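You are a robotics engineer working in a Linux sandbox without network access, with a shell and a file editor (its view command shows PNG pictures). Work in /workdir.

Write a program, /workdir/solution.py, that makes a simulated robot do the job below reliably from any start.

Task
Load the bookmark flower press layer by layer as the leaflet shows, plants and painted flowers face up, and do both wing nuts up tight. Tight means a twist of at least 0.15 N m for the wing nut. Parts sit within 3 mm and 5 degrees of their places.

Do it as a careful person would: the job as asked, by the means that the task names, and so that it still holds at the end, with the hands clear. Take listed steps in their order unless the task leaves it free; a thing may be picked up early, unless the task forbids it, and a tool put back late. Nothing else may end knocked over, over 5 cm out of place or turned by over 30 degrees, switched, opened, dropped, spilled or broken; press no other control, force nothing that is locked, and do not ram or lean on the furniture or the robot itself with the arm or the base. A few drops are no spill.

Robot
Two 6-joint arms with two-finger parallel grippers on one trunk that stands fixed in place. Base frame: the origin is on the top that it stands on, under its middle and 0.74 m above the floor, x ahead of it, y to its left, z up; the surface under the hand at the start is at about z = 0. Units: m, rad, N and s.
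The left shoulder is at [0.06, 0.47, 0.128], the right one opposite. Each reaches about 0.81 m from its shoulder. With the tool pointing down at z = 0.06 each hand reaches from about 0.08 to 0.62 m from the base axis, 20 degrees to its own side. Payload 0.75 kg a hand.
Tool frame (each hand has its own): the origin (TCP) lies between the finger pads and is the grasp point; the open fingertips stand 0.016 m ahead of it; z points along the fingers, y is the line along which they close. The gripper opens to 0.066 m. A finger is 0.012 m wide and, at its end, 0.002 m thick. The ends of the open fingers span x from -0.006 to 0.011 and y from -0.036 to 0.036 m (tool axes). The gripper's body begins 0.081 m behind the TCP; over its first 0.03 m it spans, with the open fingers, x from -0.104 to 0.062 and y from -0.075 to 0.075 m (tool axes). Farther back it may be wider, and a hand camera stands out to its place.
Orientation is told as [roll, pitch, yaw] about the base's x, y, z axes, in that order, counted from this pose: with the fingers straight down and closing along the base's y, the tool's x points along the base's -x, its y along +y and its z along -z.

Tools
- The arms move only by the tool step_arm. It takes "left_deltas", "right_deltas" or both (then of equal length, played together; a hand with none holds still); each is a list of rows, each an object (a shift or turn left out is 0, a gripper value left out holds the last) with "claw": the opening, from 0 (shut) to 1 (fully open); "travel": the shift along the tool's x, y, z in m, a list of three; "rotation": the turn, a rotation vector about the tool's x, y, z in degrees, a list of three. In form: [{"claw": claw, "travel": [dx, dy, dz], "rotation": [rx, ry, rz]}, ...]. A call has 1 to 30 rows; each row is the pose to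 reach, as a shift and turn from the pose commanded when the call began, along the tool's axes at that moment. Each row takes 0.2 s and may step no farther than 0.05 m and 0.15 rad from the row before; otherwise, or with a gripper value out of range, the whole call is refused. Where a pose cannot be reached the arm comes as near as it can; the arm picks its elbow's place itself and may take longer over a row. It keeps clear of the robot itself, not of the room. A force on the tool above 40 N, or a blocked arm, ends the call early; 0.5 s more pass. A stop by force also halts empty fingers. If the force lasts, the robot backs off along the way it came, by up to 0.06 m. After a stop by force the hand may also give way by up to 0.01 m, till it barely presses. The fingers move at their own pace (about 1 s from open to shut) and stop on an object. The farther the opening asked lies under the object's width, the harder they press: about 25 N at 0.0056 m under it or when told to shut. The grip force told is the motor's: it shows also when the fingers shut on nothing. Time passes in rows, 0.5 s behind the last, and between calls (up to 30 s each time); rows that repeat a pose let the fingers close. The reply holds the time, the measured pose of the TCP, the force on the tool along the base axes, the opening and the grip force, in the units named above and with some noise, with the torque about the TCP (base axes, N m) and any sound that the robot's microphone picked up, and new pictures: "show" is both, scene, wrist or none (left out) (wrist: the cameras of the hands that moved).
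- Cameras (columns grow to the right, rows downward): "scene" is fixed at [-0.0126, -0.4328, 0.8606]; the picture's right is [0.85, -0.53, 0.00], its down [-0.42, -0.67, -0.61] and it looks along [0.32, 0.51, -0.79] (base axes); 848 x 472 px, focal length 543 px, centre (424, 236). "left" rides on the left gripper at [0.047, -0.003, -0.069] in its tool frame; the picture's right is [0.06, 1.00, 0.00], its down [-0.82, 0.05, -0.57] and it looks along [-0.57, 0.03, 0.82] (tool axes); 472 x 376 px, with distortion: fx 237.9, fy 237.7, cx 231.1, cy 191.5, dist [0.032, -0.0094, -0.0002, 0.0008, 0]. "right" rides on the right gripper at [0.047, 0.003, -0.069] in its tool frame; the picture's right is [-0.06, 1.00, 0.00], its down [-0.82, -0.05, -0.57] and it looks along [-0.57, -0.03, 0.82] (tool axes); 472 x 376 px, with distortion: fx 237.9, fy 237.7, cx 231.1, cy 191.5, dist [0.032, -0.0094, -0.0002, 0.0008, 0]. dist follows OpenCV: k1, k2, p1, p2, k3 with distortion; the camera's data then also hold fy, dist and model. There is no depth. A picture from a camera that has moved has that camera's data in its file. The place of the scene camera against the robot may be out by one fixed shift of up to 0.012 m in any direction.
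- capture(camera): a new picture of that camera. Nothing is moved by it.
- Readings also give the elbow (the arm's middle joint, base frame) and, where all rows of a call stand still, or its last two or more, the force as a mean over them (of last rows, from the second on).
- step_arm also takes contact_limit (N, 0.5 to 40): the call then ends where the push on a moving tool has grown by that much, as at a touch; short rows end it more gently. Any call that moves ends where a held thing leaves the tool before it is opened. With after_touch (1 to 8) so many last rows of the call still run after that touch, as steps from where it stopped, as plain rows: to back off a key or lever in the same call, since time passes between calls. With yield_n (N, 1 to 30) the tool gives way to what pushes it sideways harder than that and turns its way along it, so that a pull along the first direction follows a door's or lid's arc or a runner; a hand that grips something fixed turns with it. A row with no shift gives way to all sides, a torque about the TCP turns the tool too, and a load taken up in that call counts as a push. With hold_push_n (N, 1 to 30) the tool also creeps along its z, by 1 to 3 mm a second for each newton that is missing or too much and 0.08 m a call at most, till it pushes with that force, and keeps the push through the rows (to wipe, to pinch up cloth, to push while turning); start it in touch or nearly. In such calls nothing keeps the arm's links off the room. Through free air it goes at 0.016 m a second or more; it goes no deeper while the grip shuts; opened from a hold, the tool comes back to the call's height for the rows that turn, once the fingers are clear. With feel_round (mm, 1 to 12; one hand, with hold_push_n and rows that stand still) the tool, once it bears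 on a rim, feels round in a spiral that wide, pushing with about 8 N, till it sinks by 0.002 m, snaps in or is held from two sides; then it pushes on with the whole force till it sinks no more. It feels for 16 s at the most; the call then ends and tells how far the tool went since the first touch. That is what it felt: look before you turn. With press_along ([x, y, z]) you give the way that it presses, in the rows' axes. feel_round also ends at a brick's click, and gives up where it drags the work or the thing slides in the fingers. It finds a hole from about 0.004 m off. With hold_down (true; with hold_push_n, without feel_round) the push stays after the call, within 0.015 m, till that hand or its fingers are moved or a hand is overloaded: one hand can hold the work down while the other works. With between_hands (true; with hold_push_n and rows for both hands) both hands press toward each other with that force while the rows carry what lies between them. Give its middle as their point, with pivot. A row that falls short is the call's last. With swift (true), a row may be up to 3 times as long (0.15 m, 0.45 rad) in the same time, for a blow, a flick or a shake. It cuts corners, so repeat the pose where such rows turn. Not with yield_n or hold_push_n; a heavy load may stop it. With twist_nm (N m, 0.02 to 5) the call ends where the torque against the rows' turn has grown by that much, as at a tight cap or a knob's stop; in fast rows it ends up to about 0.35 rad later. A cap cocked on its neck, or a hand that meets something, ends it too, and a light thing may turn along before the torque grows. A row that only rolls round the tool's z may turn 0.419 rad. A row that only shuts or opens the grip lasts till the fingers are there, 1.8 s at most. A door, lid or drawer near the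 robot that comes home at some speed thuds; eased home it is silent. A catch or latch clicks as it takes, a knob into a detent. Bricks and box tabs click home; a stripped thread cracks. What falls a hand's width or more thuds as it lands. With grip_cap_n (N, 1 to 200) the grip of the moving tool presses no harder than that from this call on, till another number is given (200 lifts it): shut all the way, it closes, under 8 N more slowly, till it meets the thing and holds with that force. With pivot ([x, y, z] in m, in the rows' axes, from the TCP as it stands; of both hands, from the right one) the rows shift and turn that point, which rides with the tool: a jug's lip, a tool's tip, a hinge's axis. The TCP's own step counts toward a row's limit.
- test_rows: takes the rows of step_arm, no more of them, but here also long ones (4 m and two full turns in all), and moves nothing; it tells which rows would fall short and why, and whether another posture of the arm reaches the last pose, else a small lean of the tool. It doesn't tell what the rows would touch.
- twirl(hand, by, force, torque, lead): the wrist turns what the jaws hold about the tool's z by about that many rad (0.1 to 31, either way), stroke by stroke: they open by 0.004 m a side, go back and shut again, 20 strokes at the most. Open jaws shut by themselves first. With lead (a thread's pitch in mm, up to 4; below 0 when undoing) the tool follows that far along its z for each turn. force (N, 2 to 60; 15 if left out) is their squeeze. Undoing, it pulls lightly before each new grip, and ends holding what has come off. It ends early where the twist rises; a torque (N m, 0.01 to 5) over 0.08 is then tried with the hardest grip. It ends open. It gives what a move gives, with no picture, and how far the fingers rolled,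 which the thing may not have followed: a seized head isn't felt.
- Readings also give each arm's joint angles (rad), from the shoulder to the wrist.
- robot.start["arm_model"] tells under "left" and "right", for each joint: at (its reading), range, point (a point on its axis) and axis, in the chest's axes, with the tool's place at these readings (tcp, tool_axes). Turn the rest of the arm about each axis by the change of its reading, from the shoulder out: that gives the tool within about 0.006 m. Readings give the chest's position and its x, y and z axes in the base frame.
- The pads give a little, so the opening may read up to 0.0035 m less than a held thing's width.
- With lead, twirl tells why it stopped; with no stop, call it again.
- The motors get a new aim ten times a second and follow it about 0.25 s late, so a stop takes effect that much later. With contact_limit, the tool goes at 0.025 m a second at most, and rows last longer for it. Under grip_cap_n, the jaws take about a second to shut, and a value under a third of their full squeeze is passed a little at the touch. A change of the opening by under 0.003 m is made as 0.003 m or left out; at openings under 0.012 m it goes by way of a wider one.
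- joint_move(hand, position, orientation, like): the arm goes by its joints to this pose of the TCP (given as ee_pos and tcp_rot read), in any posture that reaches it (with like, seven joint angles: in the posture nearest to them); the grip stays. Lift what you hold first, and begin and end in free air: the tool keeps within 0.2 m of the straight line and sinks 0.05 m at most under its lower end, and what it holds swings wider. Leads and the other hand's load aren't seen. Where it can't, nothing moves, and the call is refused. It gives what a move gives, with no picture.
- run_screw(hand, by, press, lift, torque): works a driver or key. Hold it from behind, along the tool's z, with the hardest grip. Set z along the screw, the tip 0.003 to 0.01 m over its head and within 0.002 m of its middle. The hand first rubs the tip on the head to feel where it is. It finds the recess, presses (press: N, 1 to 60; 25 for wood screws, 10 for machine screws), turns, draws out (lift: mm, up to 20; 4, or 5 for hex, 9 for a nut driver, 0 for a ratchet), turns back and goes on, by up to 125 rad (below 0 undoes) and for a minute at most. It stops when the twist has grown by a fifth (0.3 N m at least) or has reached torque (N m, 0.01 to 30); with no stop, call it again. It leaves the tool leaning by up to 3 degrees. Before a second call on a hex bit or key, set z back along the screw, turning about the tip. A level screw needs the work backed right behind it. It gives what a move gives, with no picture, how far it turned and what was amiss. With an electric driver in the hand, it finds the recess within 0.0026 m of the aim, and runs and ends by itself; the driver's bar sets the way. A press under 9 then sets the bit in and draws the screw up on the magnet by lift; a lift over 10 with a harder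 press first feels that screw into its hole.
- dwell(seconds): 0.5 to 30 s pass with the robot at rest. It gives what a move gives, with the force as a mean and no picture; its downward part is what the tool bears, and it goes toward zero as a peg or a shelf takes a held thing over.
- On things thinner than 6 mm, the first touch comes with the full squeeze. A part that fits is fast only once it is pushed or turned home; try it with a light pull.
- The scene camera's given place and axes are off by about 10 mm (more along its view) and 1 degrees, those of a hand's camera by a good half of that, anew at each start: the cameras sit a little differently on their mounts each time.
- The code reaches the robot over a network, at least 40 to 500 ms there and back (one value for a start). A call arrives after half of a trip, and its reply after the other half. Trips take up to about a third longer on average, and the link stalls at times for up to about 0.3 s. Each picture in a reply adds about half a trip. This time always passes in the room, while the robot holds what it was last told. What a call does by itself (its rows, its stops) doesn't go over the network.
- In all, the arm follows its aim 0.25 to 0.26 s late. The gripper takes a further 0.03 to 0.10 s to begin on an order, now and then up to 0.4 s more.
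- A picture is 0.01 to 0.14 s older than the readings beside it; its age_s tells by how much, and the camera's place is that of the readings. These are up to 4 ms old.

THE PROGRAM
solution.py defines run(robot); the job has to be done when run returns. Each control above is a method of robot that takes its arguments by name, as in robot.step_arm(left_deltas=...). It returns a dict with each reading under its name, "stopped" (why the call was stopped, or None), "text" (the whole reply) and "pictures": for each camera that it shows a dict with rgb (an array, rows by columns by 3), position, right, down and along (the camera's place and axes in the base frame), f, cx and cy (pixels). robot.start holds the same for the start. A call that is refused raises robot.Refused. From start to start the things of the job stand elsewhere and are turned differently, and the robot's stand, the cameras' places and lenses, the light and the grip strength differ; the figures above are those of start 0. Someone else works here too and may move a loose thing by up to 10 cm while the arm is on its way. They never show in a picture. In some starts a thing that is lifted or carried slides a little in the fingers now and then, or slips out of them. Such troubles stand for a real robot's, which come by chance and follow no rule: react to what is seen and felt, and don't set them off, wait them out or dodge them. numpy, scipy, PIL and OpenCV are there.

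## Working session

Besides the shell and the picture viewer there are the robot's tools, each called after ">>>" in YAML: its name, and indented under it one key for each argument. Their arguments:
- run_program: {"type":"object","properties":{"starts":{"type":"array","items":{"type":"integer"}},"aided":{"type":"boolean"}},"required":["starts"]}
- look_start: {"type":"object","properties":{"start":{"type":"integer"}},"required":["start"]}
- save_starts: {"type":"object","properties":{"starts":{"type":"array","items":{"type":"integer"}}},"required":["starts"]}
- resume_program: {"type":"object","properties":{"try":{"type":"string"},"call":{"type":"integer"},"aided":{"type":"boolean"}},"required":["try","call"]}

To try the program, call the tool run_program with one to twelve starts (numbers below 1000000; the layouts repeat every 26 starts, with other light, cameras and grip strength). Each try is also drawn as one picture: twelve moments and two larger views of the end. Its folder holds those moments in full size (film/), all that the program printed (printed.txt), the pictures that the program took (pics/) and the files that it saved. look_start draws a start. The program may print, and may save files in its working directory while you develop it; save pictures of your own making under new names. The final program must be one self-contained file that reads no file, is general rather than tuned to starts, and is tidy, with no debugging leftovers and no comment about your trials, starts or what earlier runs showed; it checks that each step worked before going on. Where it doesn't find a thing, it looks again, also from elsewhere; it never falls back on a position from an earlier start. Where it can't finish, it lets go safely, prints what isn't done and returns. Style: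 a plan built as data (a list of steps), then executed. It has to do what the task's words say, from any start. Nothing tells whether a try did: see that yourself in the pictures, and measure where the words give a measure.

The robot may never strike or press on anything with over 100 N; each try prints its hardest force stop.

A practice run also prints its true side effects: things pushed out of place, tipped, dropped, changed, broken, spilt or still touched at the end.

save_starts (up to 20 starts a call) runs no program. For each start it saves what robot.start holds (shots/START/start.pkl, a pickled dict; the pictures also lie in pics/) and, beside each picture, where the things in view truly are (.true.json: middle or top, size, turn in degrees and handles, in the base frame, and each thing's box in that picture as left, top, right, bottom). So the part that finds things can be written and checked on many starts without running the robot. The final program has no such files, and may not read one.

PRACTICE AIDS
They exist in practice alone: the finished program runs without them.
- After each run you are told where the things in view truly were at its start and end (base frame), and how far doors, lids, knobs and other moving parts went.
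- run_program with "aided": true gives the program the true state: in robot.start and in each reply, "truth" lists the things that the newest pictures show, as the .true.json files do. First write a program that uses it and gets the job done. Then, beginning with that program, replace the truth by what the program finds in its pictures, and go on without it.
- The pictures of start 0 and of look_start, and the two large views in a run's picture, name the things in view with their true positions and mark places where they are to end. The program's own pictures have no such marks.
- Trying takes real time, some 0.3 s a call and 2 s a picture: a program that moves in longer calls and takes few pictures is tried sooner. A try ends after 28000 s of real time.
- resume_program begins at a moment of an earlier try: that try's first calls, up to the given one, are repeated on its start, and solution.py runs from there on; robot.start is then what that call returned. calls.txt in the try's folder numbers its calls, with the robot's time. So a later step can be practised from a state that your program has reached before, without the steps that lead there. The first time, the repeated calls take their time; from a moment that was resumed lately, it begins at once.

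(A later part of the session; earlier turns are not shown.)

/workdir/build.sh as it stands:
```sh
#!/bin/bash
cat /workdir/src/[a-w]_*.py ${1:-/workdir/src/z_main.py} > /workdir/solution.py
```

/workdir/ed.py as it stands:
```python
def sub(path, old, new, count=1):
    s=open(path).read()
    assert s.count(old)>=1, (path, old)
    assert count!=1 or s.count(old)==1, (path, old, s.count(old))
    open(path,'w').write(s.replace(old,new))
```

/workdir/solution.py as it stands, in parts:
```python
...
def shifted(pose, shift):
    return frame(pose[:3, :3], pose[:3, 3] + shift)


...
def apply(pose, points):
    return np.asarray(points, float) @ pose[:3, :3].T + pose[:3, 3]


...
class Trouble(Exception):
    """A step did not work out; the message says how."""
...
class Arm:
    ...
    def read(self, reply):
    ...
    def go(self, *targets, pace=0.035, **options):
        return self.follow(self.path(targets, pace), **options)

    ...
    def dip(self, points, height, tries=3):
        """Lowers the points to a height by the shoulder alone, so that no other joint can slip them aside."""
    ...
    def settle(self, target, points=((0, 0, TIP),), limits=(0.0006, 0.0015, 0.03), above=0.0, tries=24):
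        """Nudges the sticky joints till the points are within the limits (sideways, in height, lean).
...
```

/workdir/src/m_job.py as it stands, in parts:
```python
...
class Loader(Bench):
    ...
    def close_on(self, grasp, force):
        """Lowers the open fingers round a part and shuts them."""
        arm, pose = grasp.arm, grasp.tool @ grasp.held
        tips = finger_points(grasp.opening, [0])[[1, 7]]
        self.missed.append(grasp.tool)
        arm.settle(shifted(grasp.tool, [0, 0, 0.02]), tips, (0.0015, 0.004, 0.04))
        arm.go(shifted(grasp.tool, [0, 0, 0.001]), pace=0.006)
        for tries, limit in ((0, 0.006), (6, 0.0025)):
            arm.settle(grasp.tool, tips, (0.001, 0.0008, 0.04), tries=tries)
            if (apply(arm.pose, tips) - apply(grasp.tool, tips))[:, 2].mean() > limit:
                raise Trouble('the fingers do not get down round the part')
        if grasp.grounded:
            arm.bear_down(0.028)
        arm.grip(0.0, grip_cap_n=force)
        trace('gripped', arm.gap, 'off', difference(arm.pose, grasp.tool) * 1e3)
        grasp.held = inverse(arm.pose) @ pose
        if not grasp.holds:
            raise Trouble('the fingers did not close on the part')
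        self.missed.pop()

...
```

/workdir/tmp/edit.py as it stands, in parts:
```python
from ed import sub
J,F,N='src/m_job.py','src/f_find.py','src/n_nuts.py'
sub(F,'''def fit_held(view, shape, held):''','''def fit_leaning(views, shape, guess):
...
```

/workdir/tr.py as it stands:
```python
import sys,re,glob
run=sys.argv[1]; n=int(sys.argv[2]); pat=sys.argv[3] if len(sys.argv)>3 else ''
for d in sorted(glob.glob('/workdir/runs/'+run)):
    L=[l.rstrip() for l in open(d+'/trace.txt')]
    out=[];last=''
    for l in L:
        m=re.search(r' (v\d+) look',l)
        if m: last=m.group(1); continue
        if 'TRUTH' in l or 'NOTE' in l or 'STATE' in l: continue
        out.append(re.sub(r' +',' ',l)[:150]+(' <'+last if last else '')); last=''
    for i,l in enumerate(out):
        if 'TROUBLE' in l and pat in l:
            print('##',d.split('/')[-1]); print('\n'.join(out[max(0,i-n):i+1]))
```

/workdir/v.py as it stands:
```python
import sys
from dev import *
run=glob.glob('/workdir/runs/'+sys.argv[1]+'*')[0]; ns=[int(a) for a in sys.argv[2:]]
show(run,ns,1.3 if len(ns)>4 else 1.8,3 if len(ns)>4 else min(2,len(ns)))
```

```bash
cd /workdir; grep -h "TRUTH washer\|TROUBLE\|STEP\|in place" runs/023_start9/trace.txt | cut -c1-170; python tr.py '023_start9' 8 "stopped"; python tr.py '023_start13' 8 "get down"
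```

```text
c4 t0 === STEP ('lay', 'top board', 0)
c30 t60 in place? [-0.801  0.171  0.001 -0.361  0.171  0.001] 0.92 ('top board', np.False_)
c30 t60 === STEP ('lay', 'washer', -1)
c41 t0 TROUBLE test drop
c41 t0    TRUTH washer [0.26, 0.01, 0.018] -90.0 0 
c41 t0    TRUTH washer [0.294, -0.061, 0.009] -90.0 0 
c45 t87 in place? [1.1 0.4 0. ] 0.31 True
c49 t106 in place? [0.835 0.771 0.   ] 0.24 True
c55 t124 in place? [0.791 0.023 0.   ] 0.29 True
c64 t141 TROUBLE the right arm stopped: stopped in row 5 (right hand): the held thing left the tool; the commanded pose is now the measured one
c64 t141    TRUTH washer [0.26, 0.01, 0.018] -90.0 0 
c64 t141    TRUTH washer [0.294, -0.065, 0.009] 162.0 0 
c69 t150 in place? [1.6 0.2 0. ] 0.31 True
c74 t169 in place? [1.3 0.7 0. ] 0.25 True
c80 t186 in place? [1.3 0.  0. ] 0.29 True
c108 t228 in place? [ 0.593  0.216 -0.   ] 0.93 True
c108 t228    TRUTH washer [0.26, 0.01, 0.018] -90.0 0 
c108 t228    TRUTH washer [0.36, -0.098, 0.036] -150.0 0 
c108 t228 === STEP ('lay', 'washer', 1)
c120 t0 TROUBLE test drop
c120 t0    TRUTH washer [0.314, 0.025, 0.009] 153.0 0 
c120 t0    TRUTH washer [0.36, -0.098, 0.036] -150.0 0 
c124 t257 in place? [-0.136 -0.065  0.   ] 0.14 True
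c128 t272 in place? [-0.815 -0.028 -0.   ] 0.26 True
c135 t290 in place? [-0.4 -0.9 -0. ] 0.25 True
c157 t323 in place? [ 0.249 -0.157 -0.   ] 0.96 True
c157 t323    TRUTH washer [0.36, 0.068, 0.036] 121.0 0 
c157 t323    TRUTH washer [0.36, -0.098, 0.036] -150.0 0 
## 023_start9
c55 t124 in place? [0.791 0.023 0. ] 0.29 True <v22
c56 t126 noted [('washer', [-82.0, -46.0, 10.0]), ('washer', [-115.0, 25.0, 19.0])] <v23
c57 t130 grasp washer right [-81.8 -46. 10. ] 5.171069168440594e-13 held [ 3. -0. 14.8] cost 1.00 <v24
c58 t132 settle 1 worst 0.42
c59 t133 settle 0 worst 1.50
c60 t134 settle 1 worst 0.49
c62 t137 gripped 0.0189 off [-0.4 0.4 -1. 4.4 -2.6 -0.1]
c63 t139 held [ 0. 0.4 0.3 -0.7 10.6 0. ] 0.98 <v25
c64 t141 TROUBLE the right arm stopped: stopped in row 5 (right hand): the held thing left the tool; the commanded pose is now the measured one
## 023_start13
c4 t0 noted [('card', [90.0, -255.0, 21.0]), ('blotter', [-100.0, -255.0, 21.0]), ('pansy sheet', [-5.0, -255.0, 21.0]), ('washer', [-115.0, -25.0, 19 <v2
c4 t0 === STEP ('lay', 'top board', 0)
c6 t15 noted [('top board', [92.0, -41.0, 20.0]), ('washer', [-115.0, -25.0, 19.0]), ('washer', [-115.0, 25.0, 19.0])] <v3
c8 t25 noted [('top board', [92.0, -41.0, 20.0])] <v4
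c9 t28 grasp top board right [ 92. -41.1 20. ] 97.6954127451141 held [-42. -0. 7.] cost 1.08 <v5
c10 t30 settle 1 worst 0.71
c11 t32 settle 0 worst 2.36
c17 t40 settle 6 worst 3.40
c17 t40 TROUBLE the fingers do not get down round the part
```

```bash
cd /workdir && sed -n 1,40p runs/023_start13/trace.txt | grep -v TRUTH | cut -c1-200; sed -n 1,20p runs/023_start13/joints.txt | cut -c1-220; python v.py 023_start13 4 5 6 7
```

```text
c2 t0 v1 look left n 991 surprise [-0.1  0.3 -0.7 -2.3 -0.6  0. ] odd 0 tool [-137.9  277.   213.2]
c2 t0 noted [('card', [-100.0, 255.0, 21.0]), ('blotter', [90.0, 255.0, 21.0]), ('fern sheet', [-5.0, 255.0, 21.0]), ('washer', [-115.0, 25.0, 19.0])]
c4 t0 v2 look right n 1085 surprise [-0.3 -0.2 -0.4  1.1 -0.9 -0. ] odd 0 tool [-136.1 -253.1  214.5]
c4 t0 noted [('card', [90.0, -255.0, 21.0]), ('blotter', [-100.0, -255.0, 21.0]), ('pansy sheet', [-5.0, -255.0, 21.0]), ('washer', [-115.0, -25.0, 19.0])]
c4 t0 === STEP ('lay', 'top board', 0)
c6 t15 v3 look left n 1948 surprise [ 6.2  3.2 -0.3  9.2 -2.  -0.5] odd 3 tool [-33.5 135.5 168.8]
c6 t15 noted [('top board', [92.0, -41.0, 20.0]), ('washer', [-115.0, -25.0, 19.0]), ('washer', [-115.0, 25.0, 19.0])]
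c8 t25 v4 look right n 1347 surprise [  2.7  -1.1   2.2 -10.   -1.2   0.2] odd 2 tool [ 102.8 -101.2  104.7]
c8 t25 noted [('top board', [92.0, -41.0, 20.0])]
c9 t28 v5 look right n 940 surprise [-0.5 -0.2 -0.3 -0.2 -2.   0.2] odd 4 tool [ 94.  -80.5  51.1]
c9 t28 grasp top board right [ 92.  -41.1  20. ] 97.6954127451141 held [-42.  -0.   7.] cost 1.08
c10 t30 settle 1 worst 0.71
c11 t32 settle 0 worst 2.36
c17 t40 settle 6 worst 3.40
c17 t40 TROUBLE the fingers do not get down round the part
c21 t47 v6 look right n 1851 surprise [-0.  -0.   0.3  2.4 -0.4 -0.4] odd 2 tool [-15.8 -43.7 139.5]
c21 t47 press [-15.   -0.1] 0.99 [-14.6  -0.7] 90.29 0.81 ['0.81', '0.81', '0.81']
c21 t47 noted [('top board', [92.0, -41.0, 20.0]), ('card', [-100.0, 255.0, 21.0]), ('blotter', [90.0, 254.0, 21.0]), ('fern sheet', [-5.0, 254.0, 21.0]), ('washer', [-115.0, -25.0, 19.0])]
c21 t47 in place? [ 1.5  1.8 -0.   0.6  1.8 -0. ] 0.43 ('card', np.True_)
c22 t52 v7 look right n 1359 surprise [ 0.1 -0.1  0.   0.9  1.2 -0.1] odd 1 tool [ 102.5 -102.4  109.2]
c22 t52 noted [('top board', [92.0, -41.0, 20.0])]
c23 t55 v8 look right n 1282 surprise [ 0.038  0.034  0.382  0.106 -0.728 -0.526] odd 1 tool [ 100.4 -101.6   51.6]
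c23 t55 grasp top board right [ 91.9 -41.   20. ] 97.70738208129873 held [-59.  -0.   7.] cost 1.15
c24 t57 settle 1 worst 0.65
c5 r n5 daim    0.0    0.0    0.0    0.0    0.0    0.0 | dq    0.0    0.0    0.0    0.0    0.0    0.0 | lag    8.6   -5.2   -4.6   -4.5   -8.6    9.8 | sag    0.0  -17.0   -7.0    0.0    0.0    0.0 | gap 66.1 F [8.1 3.3 
c6 l n16 daim    0.0    0.0    0.0    0.0    0.0    0.0 | dq    0.0    0.0    0.0    0.0    0.0    0.0 | lag    4.8   -2.0  -18.7   -0.8    4.7   -5.4 | sag    0.0  -17.0   -7.0    0.0    0.0    0.0 | gap 66.1 F [-8.4 11
c7 l n15 daim -439.7 -696.2  789.4   70.1 -200.2 1146.2 | dq -432.7 -678.0  775.8   66.8 -199.9 1134.5 | lag   -2.1  -20.2   -5.0    2.5    4.4    6.3 | sag    0.7  -15.8   -9.7    0.5    0.0   -0.5 | gap 66.1 F [ 8.2 -4
c8 r n17 daim  325.1 1117.9 -1242.7   -1.8  145.5 -1386.0 | dq  327.3 1118.5 -1229.8   -6.2  129.9 -1377.4 | lag    6.5   -5.8  -17.5   -0.0    6.9    1.2 | sag    4.0  -13.0   -8.0   -1.0   -2.3    4.0 | gap 66.1 F [-15
c9 r n5 daim   28.6   61.4   83.9   11.7 -144.1   35.5 | dq   35.6   58.3   70.4    8.3 -128.7   36.0 | lag   -0.5   -2.7   -4.0    3.3   -8.5    0.6 | sag    3.8  -14.9   -9.8    0.2    0.2    4.5 | gap 66.1 F [1.7 1.6 
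c10 r n2 daim   -8.8   12.3  -20.1   -2.7    6.4  -10.2 | dq   -8.4   14.0   -7.1   -1.0   -1.5   -6.1 | lag   -1.0   -4.4  -17.0    1.7   -0.6   -3.5 | sag    0.9  -14.8   -9.5    0.6   -2.1    1.3 | gap 66.1 F [-15.2 -
c11 r n4 daim    5.8    7.9   57.9    2.6  -67.0   -0.4 | dq    1.6   11.2   36.5   -0.4  -63.5   -1.4 | lag    3.3   -7.8    4.4    4.7   -4.1   -2.5 | sag    1.2  -15.3  -10.2    0.6   -2.1    1.1 | gap 66.1 F [1.9 0.7
c12 r n2 daim   -2.1   -9.3   -1.2   -4.1   10.4    3.6 | dq   -0.2    0.5    6.5    0.2    8.7   -1.1 | lag    1.4  -17.6   -3.3    0.5   -2.4    2.2 | sag    1.2  -17.1   -6.4    0.6   -1.7    1.1 | gap 66.1 F [-6.3 -6
c13 r n2 daim   -0.2    0.5  -12.4    0.2   -0.4    5.5 | dq   -0.5   -0.8  -13.8    1.0    5.6    6.1 | lag    1.7  -16.3   -1.9   -0.3   -8.4    1.6 | sag    1.2  -17.1   -6.9    0.6   -2.8    1.1 | gap 66.1 F [-13.1 -
c14 r n2 daim   -0.5   -0.8   15.3    1.0   -7.2  -10.2 | dq   -0.1   -0.1   15.5   -0.0  -11.9   -7.9 | lag    1.3  -17.0   -2.1    0.7   -3.6   -0.7 | sag    1.2  -17.1   -3.9    0.6   -2.8    0.0 | gap 66.1 F [7.4 6.9
c15 r n2 daim   -0.1   -0.1  -10.2   -0.0    1.5    8.5 | dq    0.1    1.1   -1.8   -0.5   -0.0    6.2 | lag    1.1  -18.2  -10.4    1.2   -2.1    1.6 | sag    1.2  -17.1   -4.9    0.6   -2.1    1.0 | gap 66.1 F [-1.  -0
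c16 r n2 daim    0.1    1.1   -2.8   -0.5    6.9   -8.6 | dq    0.0   -1.9    2.9   -2.3   -0.8   -3.6 | lag    1.2  -15.2  -16.2    2.9    5.6   -3.5 | sag    1.2  -17.1   -5.0    0.6   -2.1   -0.0 | gap 66.1 F [-8.1 -8
c17 r n2 daim    0.0   -1.9    1.8    3.8   -7.7    3.6 | dq    0.7    0.9  -13.3    3.0    7.9    2.0 | lag    0.5  -18.0   -1.1    3.7  -10.1   -1.8 | sag    1.2  -17.1   -5.0    0.6   -2.1    0.1 | gap 66.1 F [-10.6  
c18 l n3 daim    1.7   -0.9    2.5   -2.4   -4.7   -4.7 | dq   -0.7   -4.4    4.4    0.0    0.1    1.3 | lag    0.3  -16.8   -6.8    0.0   -0.3    0.3 | sag    0.0  -17.0   -7.0    0.0    0.0    0.0 | gap 66.1 F [ 3.3 -2
c19 r n3 daim   -0.6    2.0   -8.1   -3.7   11.3    1.7 | dq   -0.5   -0.3    0.2    1.1   -1.9   -0.6 | lag    0.4  -15.7   -9.4   -1.1    3.1    0.5 | sag    0.0  -17.0   -7.0    0.0    0.0    0.0 | gap 66.1 F [0.4 0. 
c20 r n7 daim   -0.4  -13.7 -252.2    1.1  273.9   -0.5 | dq   -0.5  -21.5 -236.7    0.5  269.0   -1.8 | lag    0.5   -7.9  -24.9   -0.5    8.0    1.8 | sag    0.0  -17.0   -7.0    0.0    0.0    0.0 | gap 66.1 F [-13.6 -
c21 r n6 daim  239.9 -167.5  201.3  -86.7   76.7  366.9 | dq  240.7 -136.0  167.7  -86.8   90.2  360.3 | lag   -0.2  -39.4    8.7   -0.5   -5.5    8.4 | sag    0.0  -17.0  -11.0    0.0    2.0    0.0 | gap 66.1 F [ 8.6 10
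c22 r n6 daim -270.6   96.0  -39.0   90.1 -174.8 -396.9 | dq -274.2   68.9  -31.2   88.6 -163.8 -383.6 | lag    3.3  -12.3    0.9    1.0  -16.5   -4.9 | sag   -1.3  -21.0   -7.0    0.6   -2.0    1.8 | gap 66.1 F [-14.4 -
c23 r n4 daim    9.5   24.2  155.2   -5.1 -170.8   -0.9 | dq    3.6   15.8  165.1    0.3 -183.9   -7.8 | lag    9.2   -3.9   -9.0   -4.4   -3.4    2.1 | sag    1.8  -22.3   -3.0   -0.1   -6.0    0.7 | gap 66.1 F [-7.  -7
c24 r n2 daim    0.8    8.8  -10.9    4.4   -0.3    8.5 | dq    3.3    7.7    0.2   -0.8   -3.8    3.5 | lag    6.7   -2.9  -20.1    0.8    0.0    7.0 | sag    3.5  -19.7   -7.0   -0.1   -3.8    2.9 | gap 66.1 F [-10.5  
```

View /workdir/tmp/a.png

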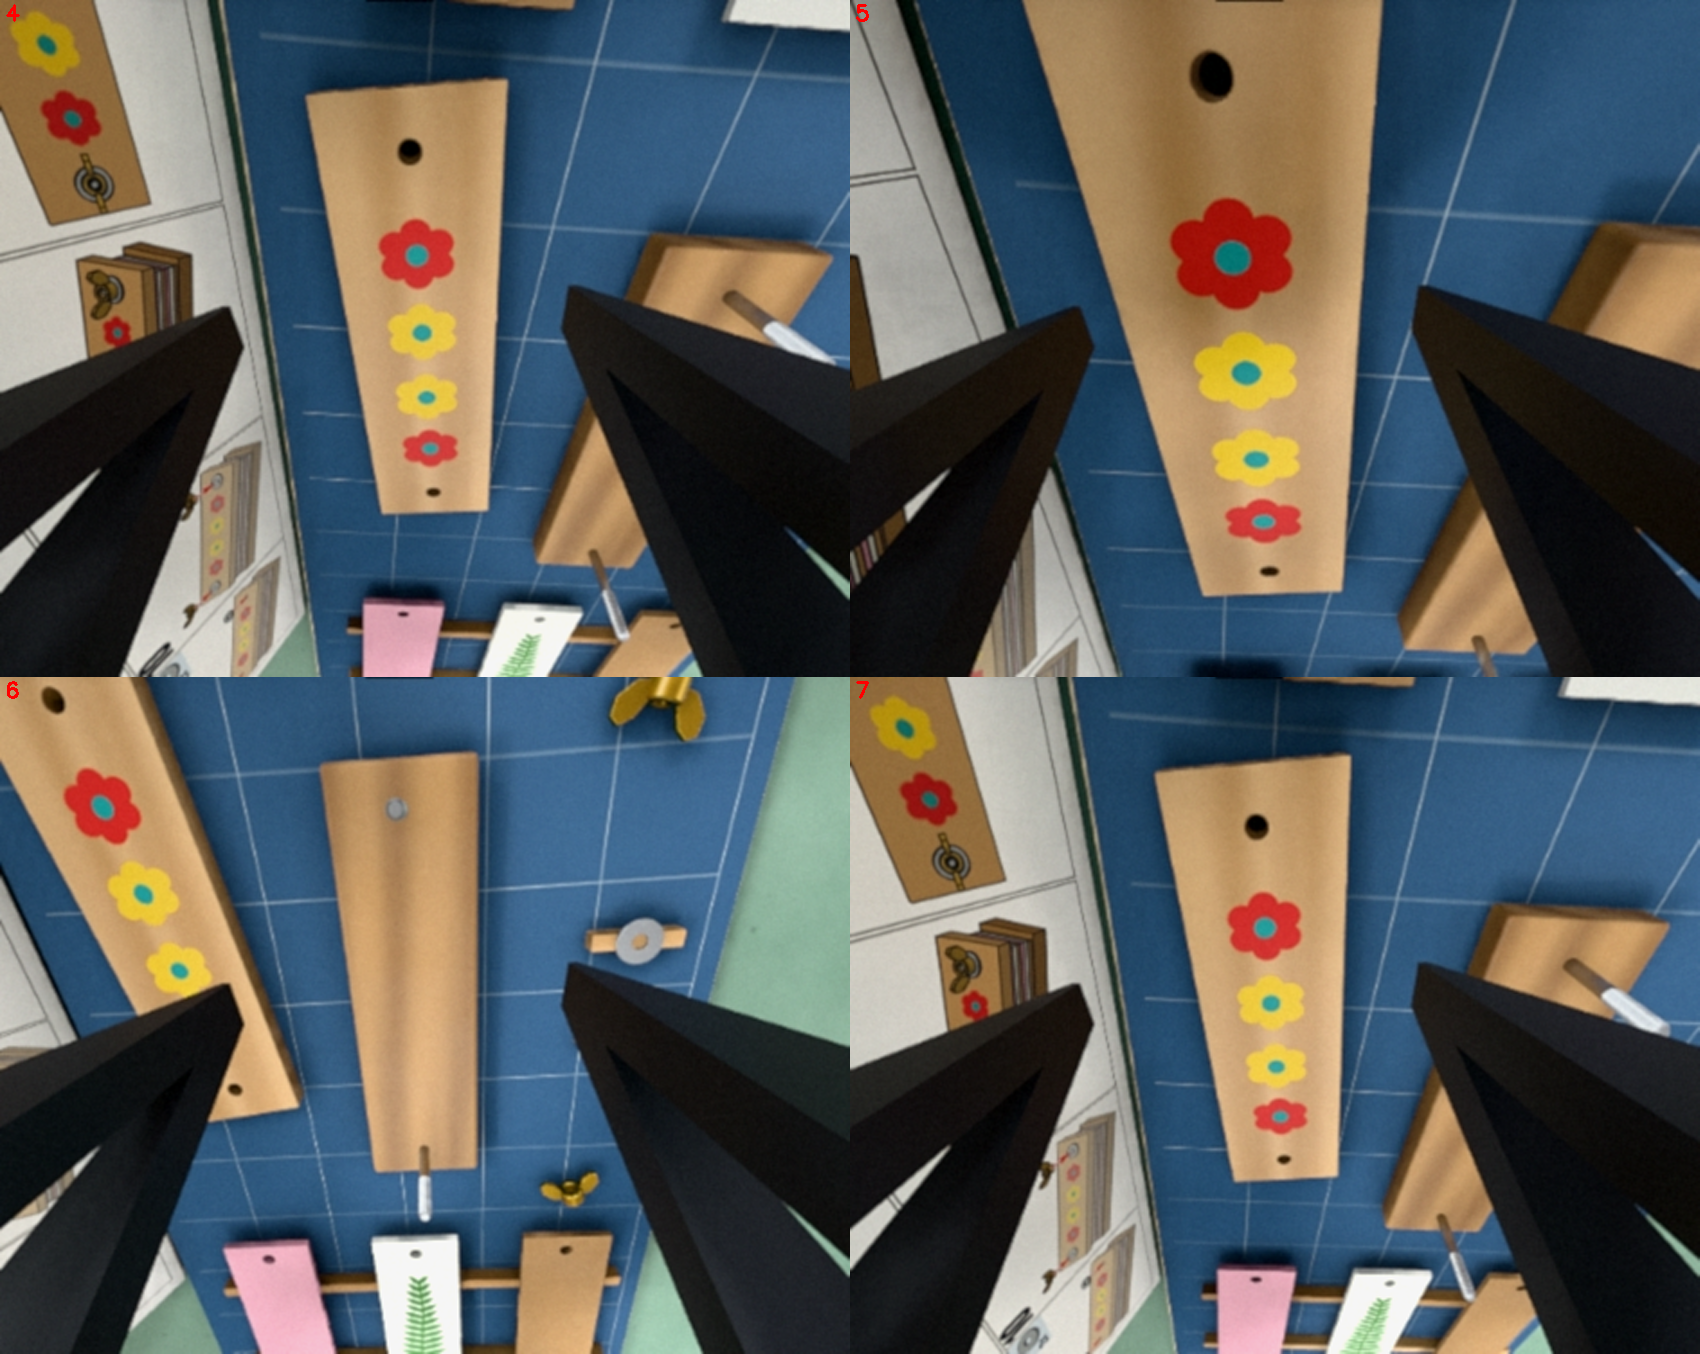

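```bash
cd /workdir && python - <<'EOF'
from ed import sub
f='src/m_job.py'
sub(f,"""        self.missed.append(grasp.tool)
        arm.settle(shifted(grasp.tool, [0, 0, 0.02]), tips, (0.0015, 0.004, 0.04))
        arm.go(shifted(grasp.tool, [0, 0, 0.001]), pace=0.006)
        for tries, limit in ((0, 0.006), (6, 0.0025)):
            arm.settle(grasp.tool, tips, (0.001, 0.0008, 0.04), tries=tries)
            if (apply(arm.pose, tips) - apply(grasp.tool, tips))[:, 2].mean() > limit:
                raise Trouble('the fingers do not get down round the part')
""","""        level = apply(grasp.tool, tips)[:, 2].mean()

        def above():
            return apply(arm.pose, tips)[:, 2].mean() - level

        self.missed.append(grasp.tool)
        arm.settle(shifted(grasp.tool, [0, 0, 0.02]), tips, (0.0015, 0.004, 0.04))
        arm.go(shifted(grasp.tool, [0, 0, 0.001]), pace=0.006)
        if above() < 0.006:
            arm.settle(grasp.tool, tips, (0.001, 0.0008, 0.04), tries=6)
        if 0.0012 < above() < 0.006:
            arm.dip(tips, level, 1)
        if above() > 0.0025:
            raise Trouble('the fingers do not get down round the part')
""")
EOF
./build.sh; python -c "import ast;ast.parse(open('solution.py').read())"; rm -rf tmp/src_024; cp -r src tmp/src_024
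```

```text
(no output)
```

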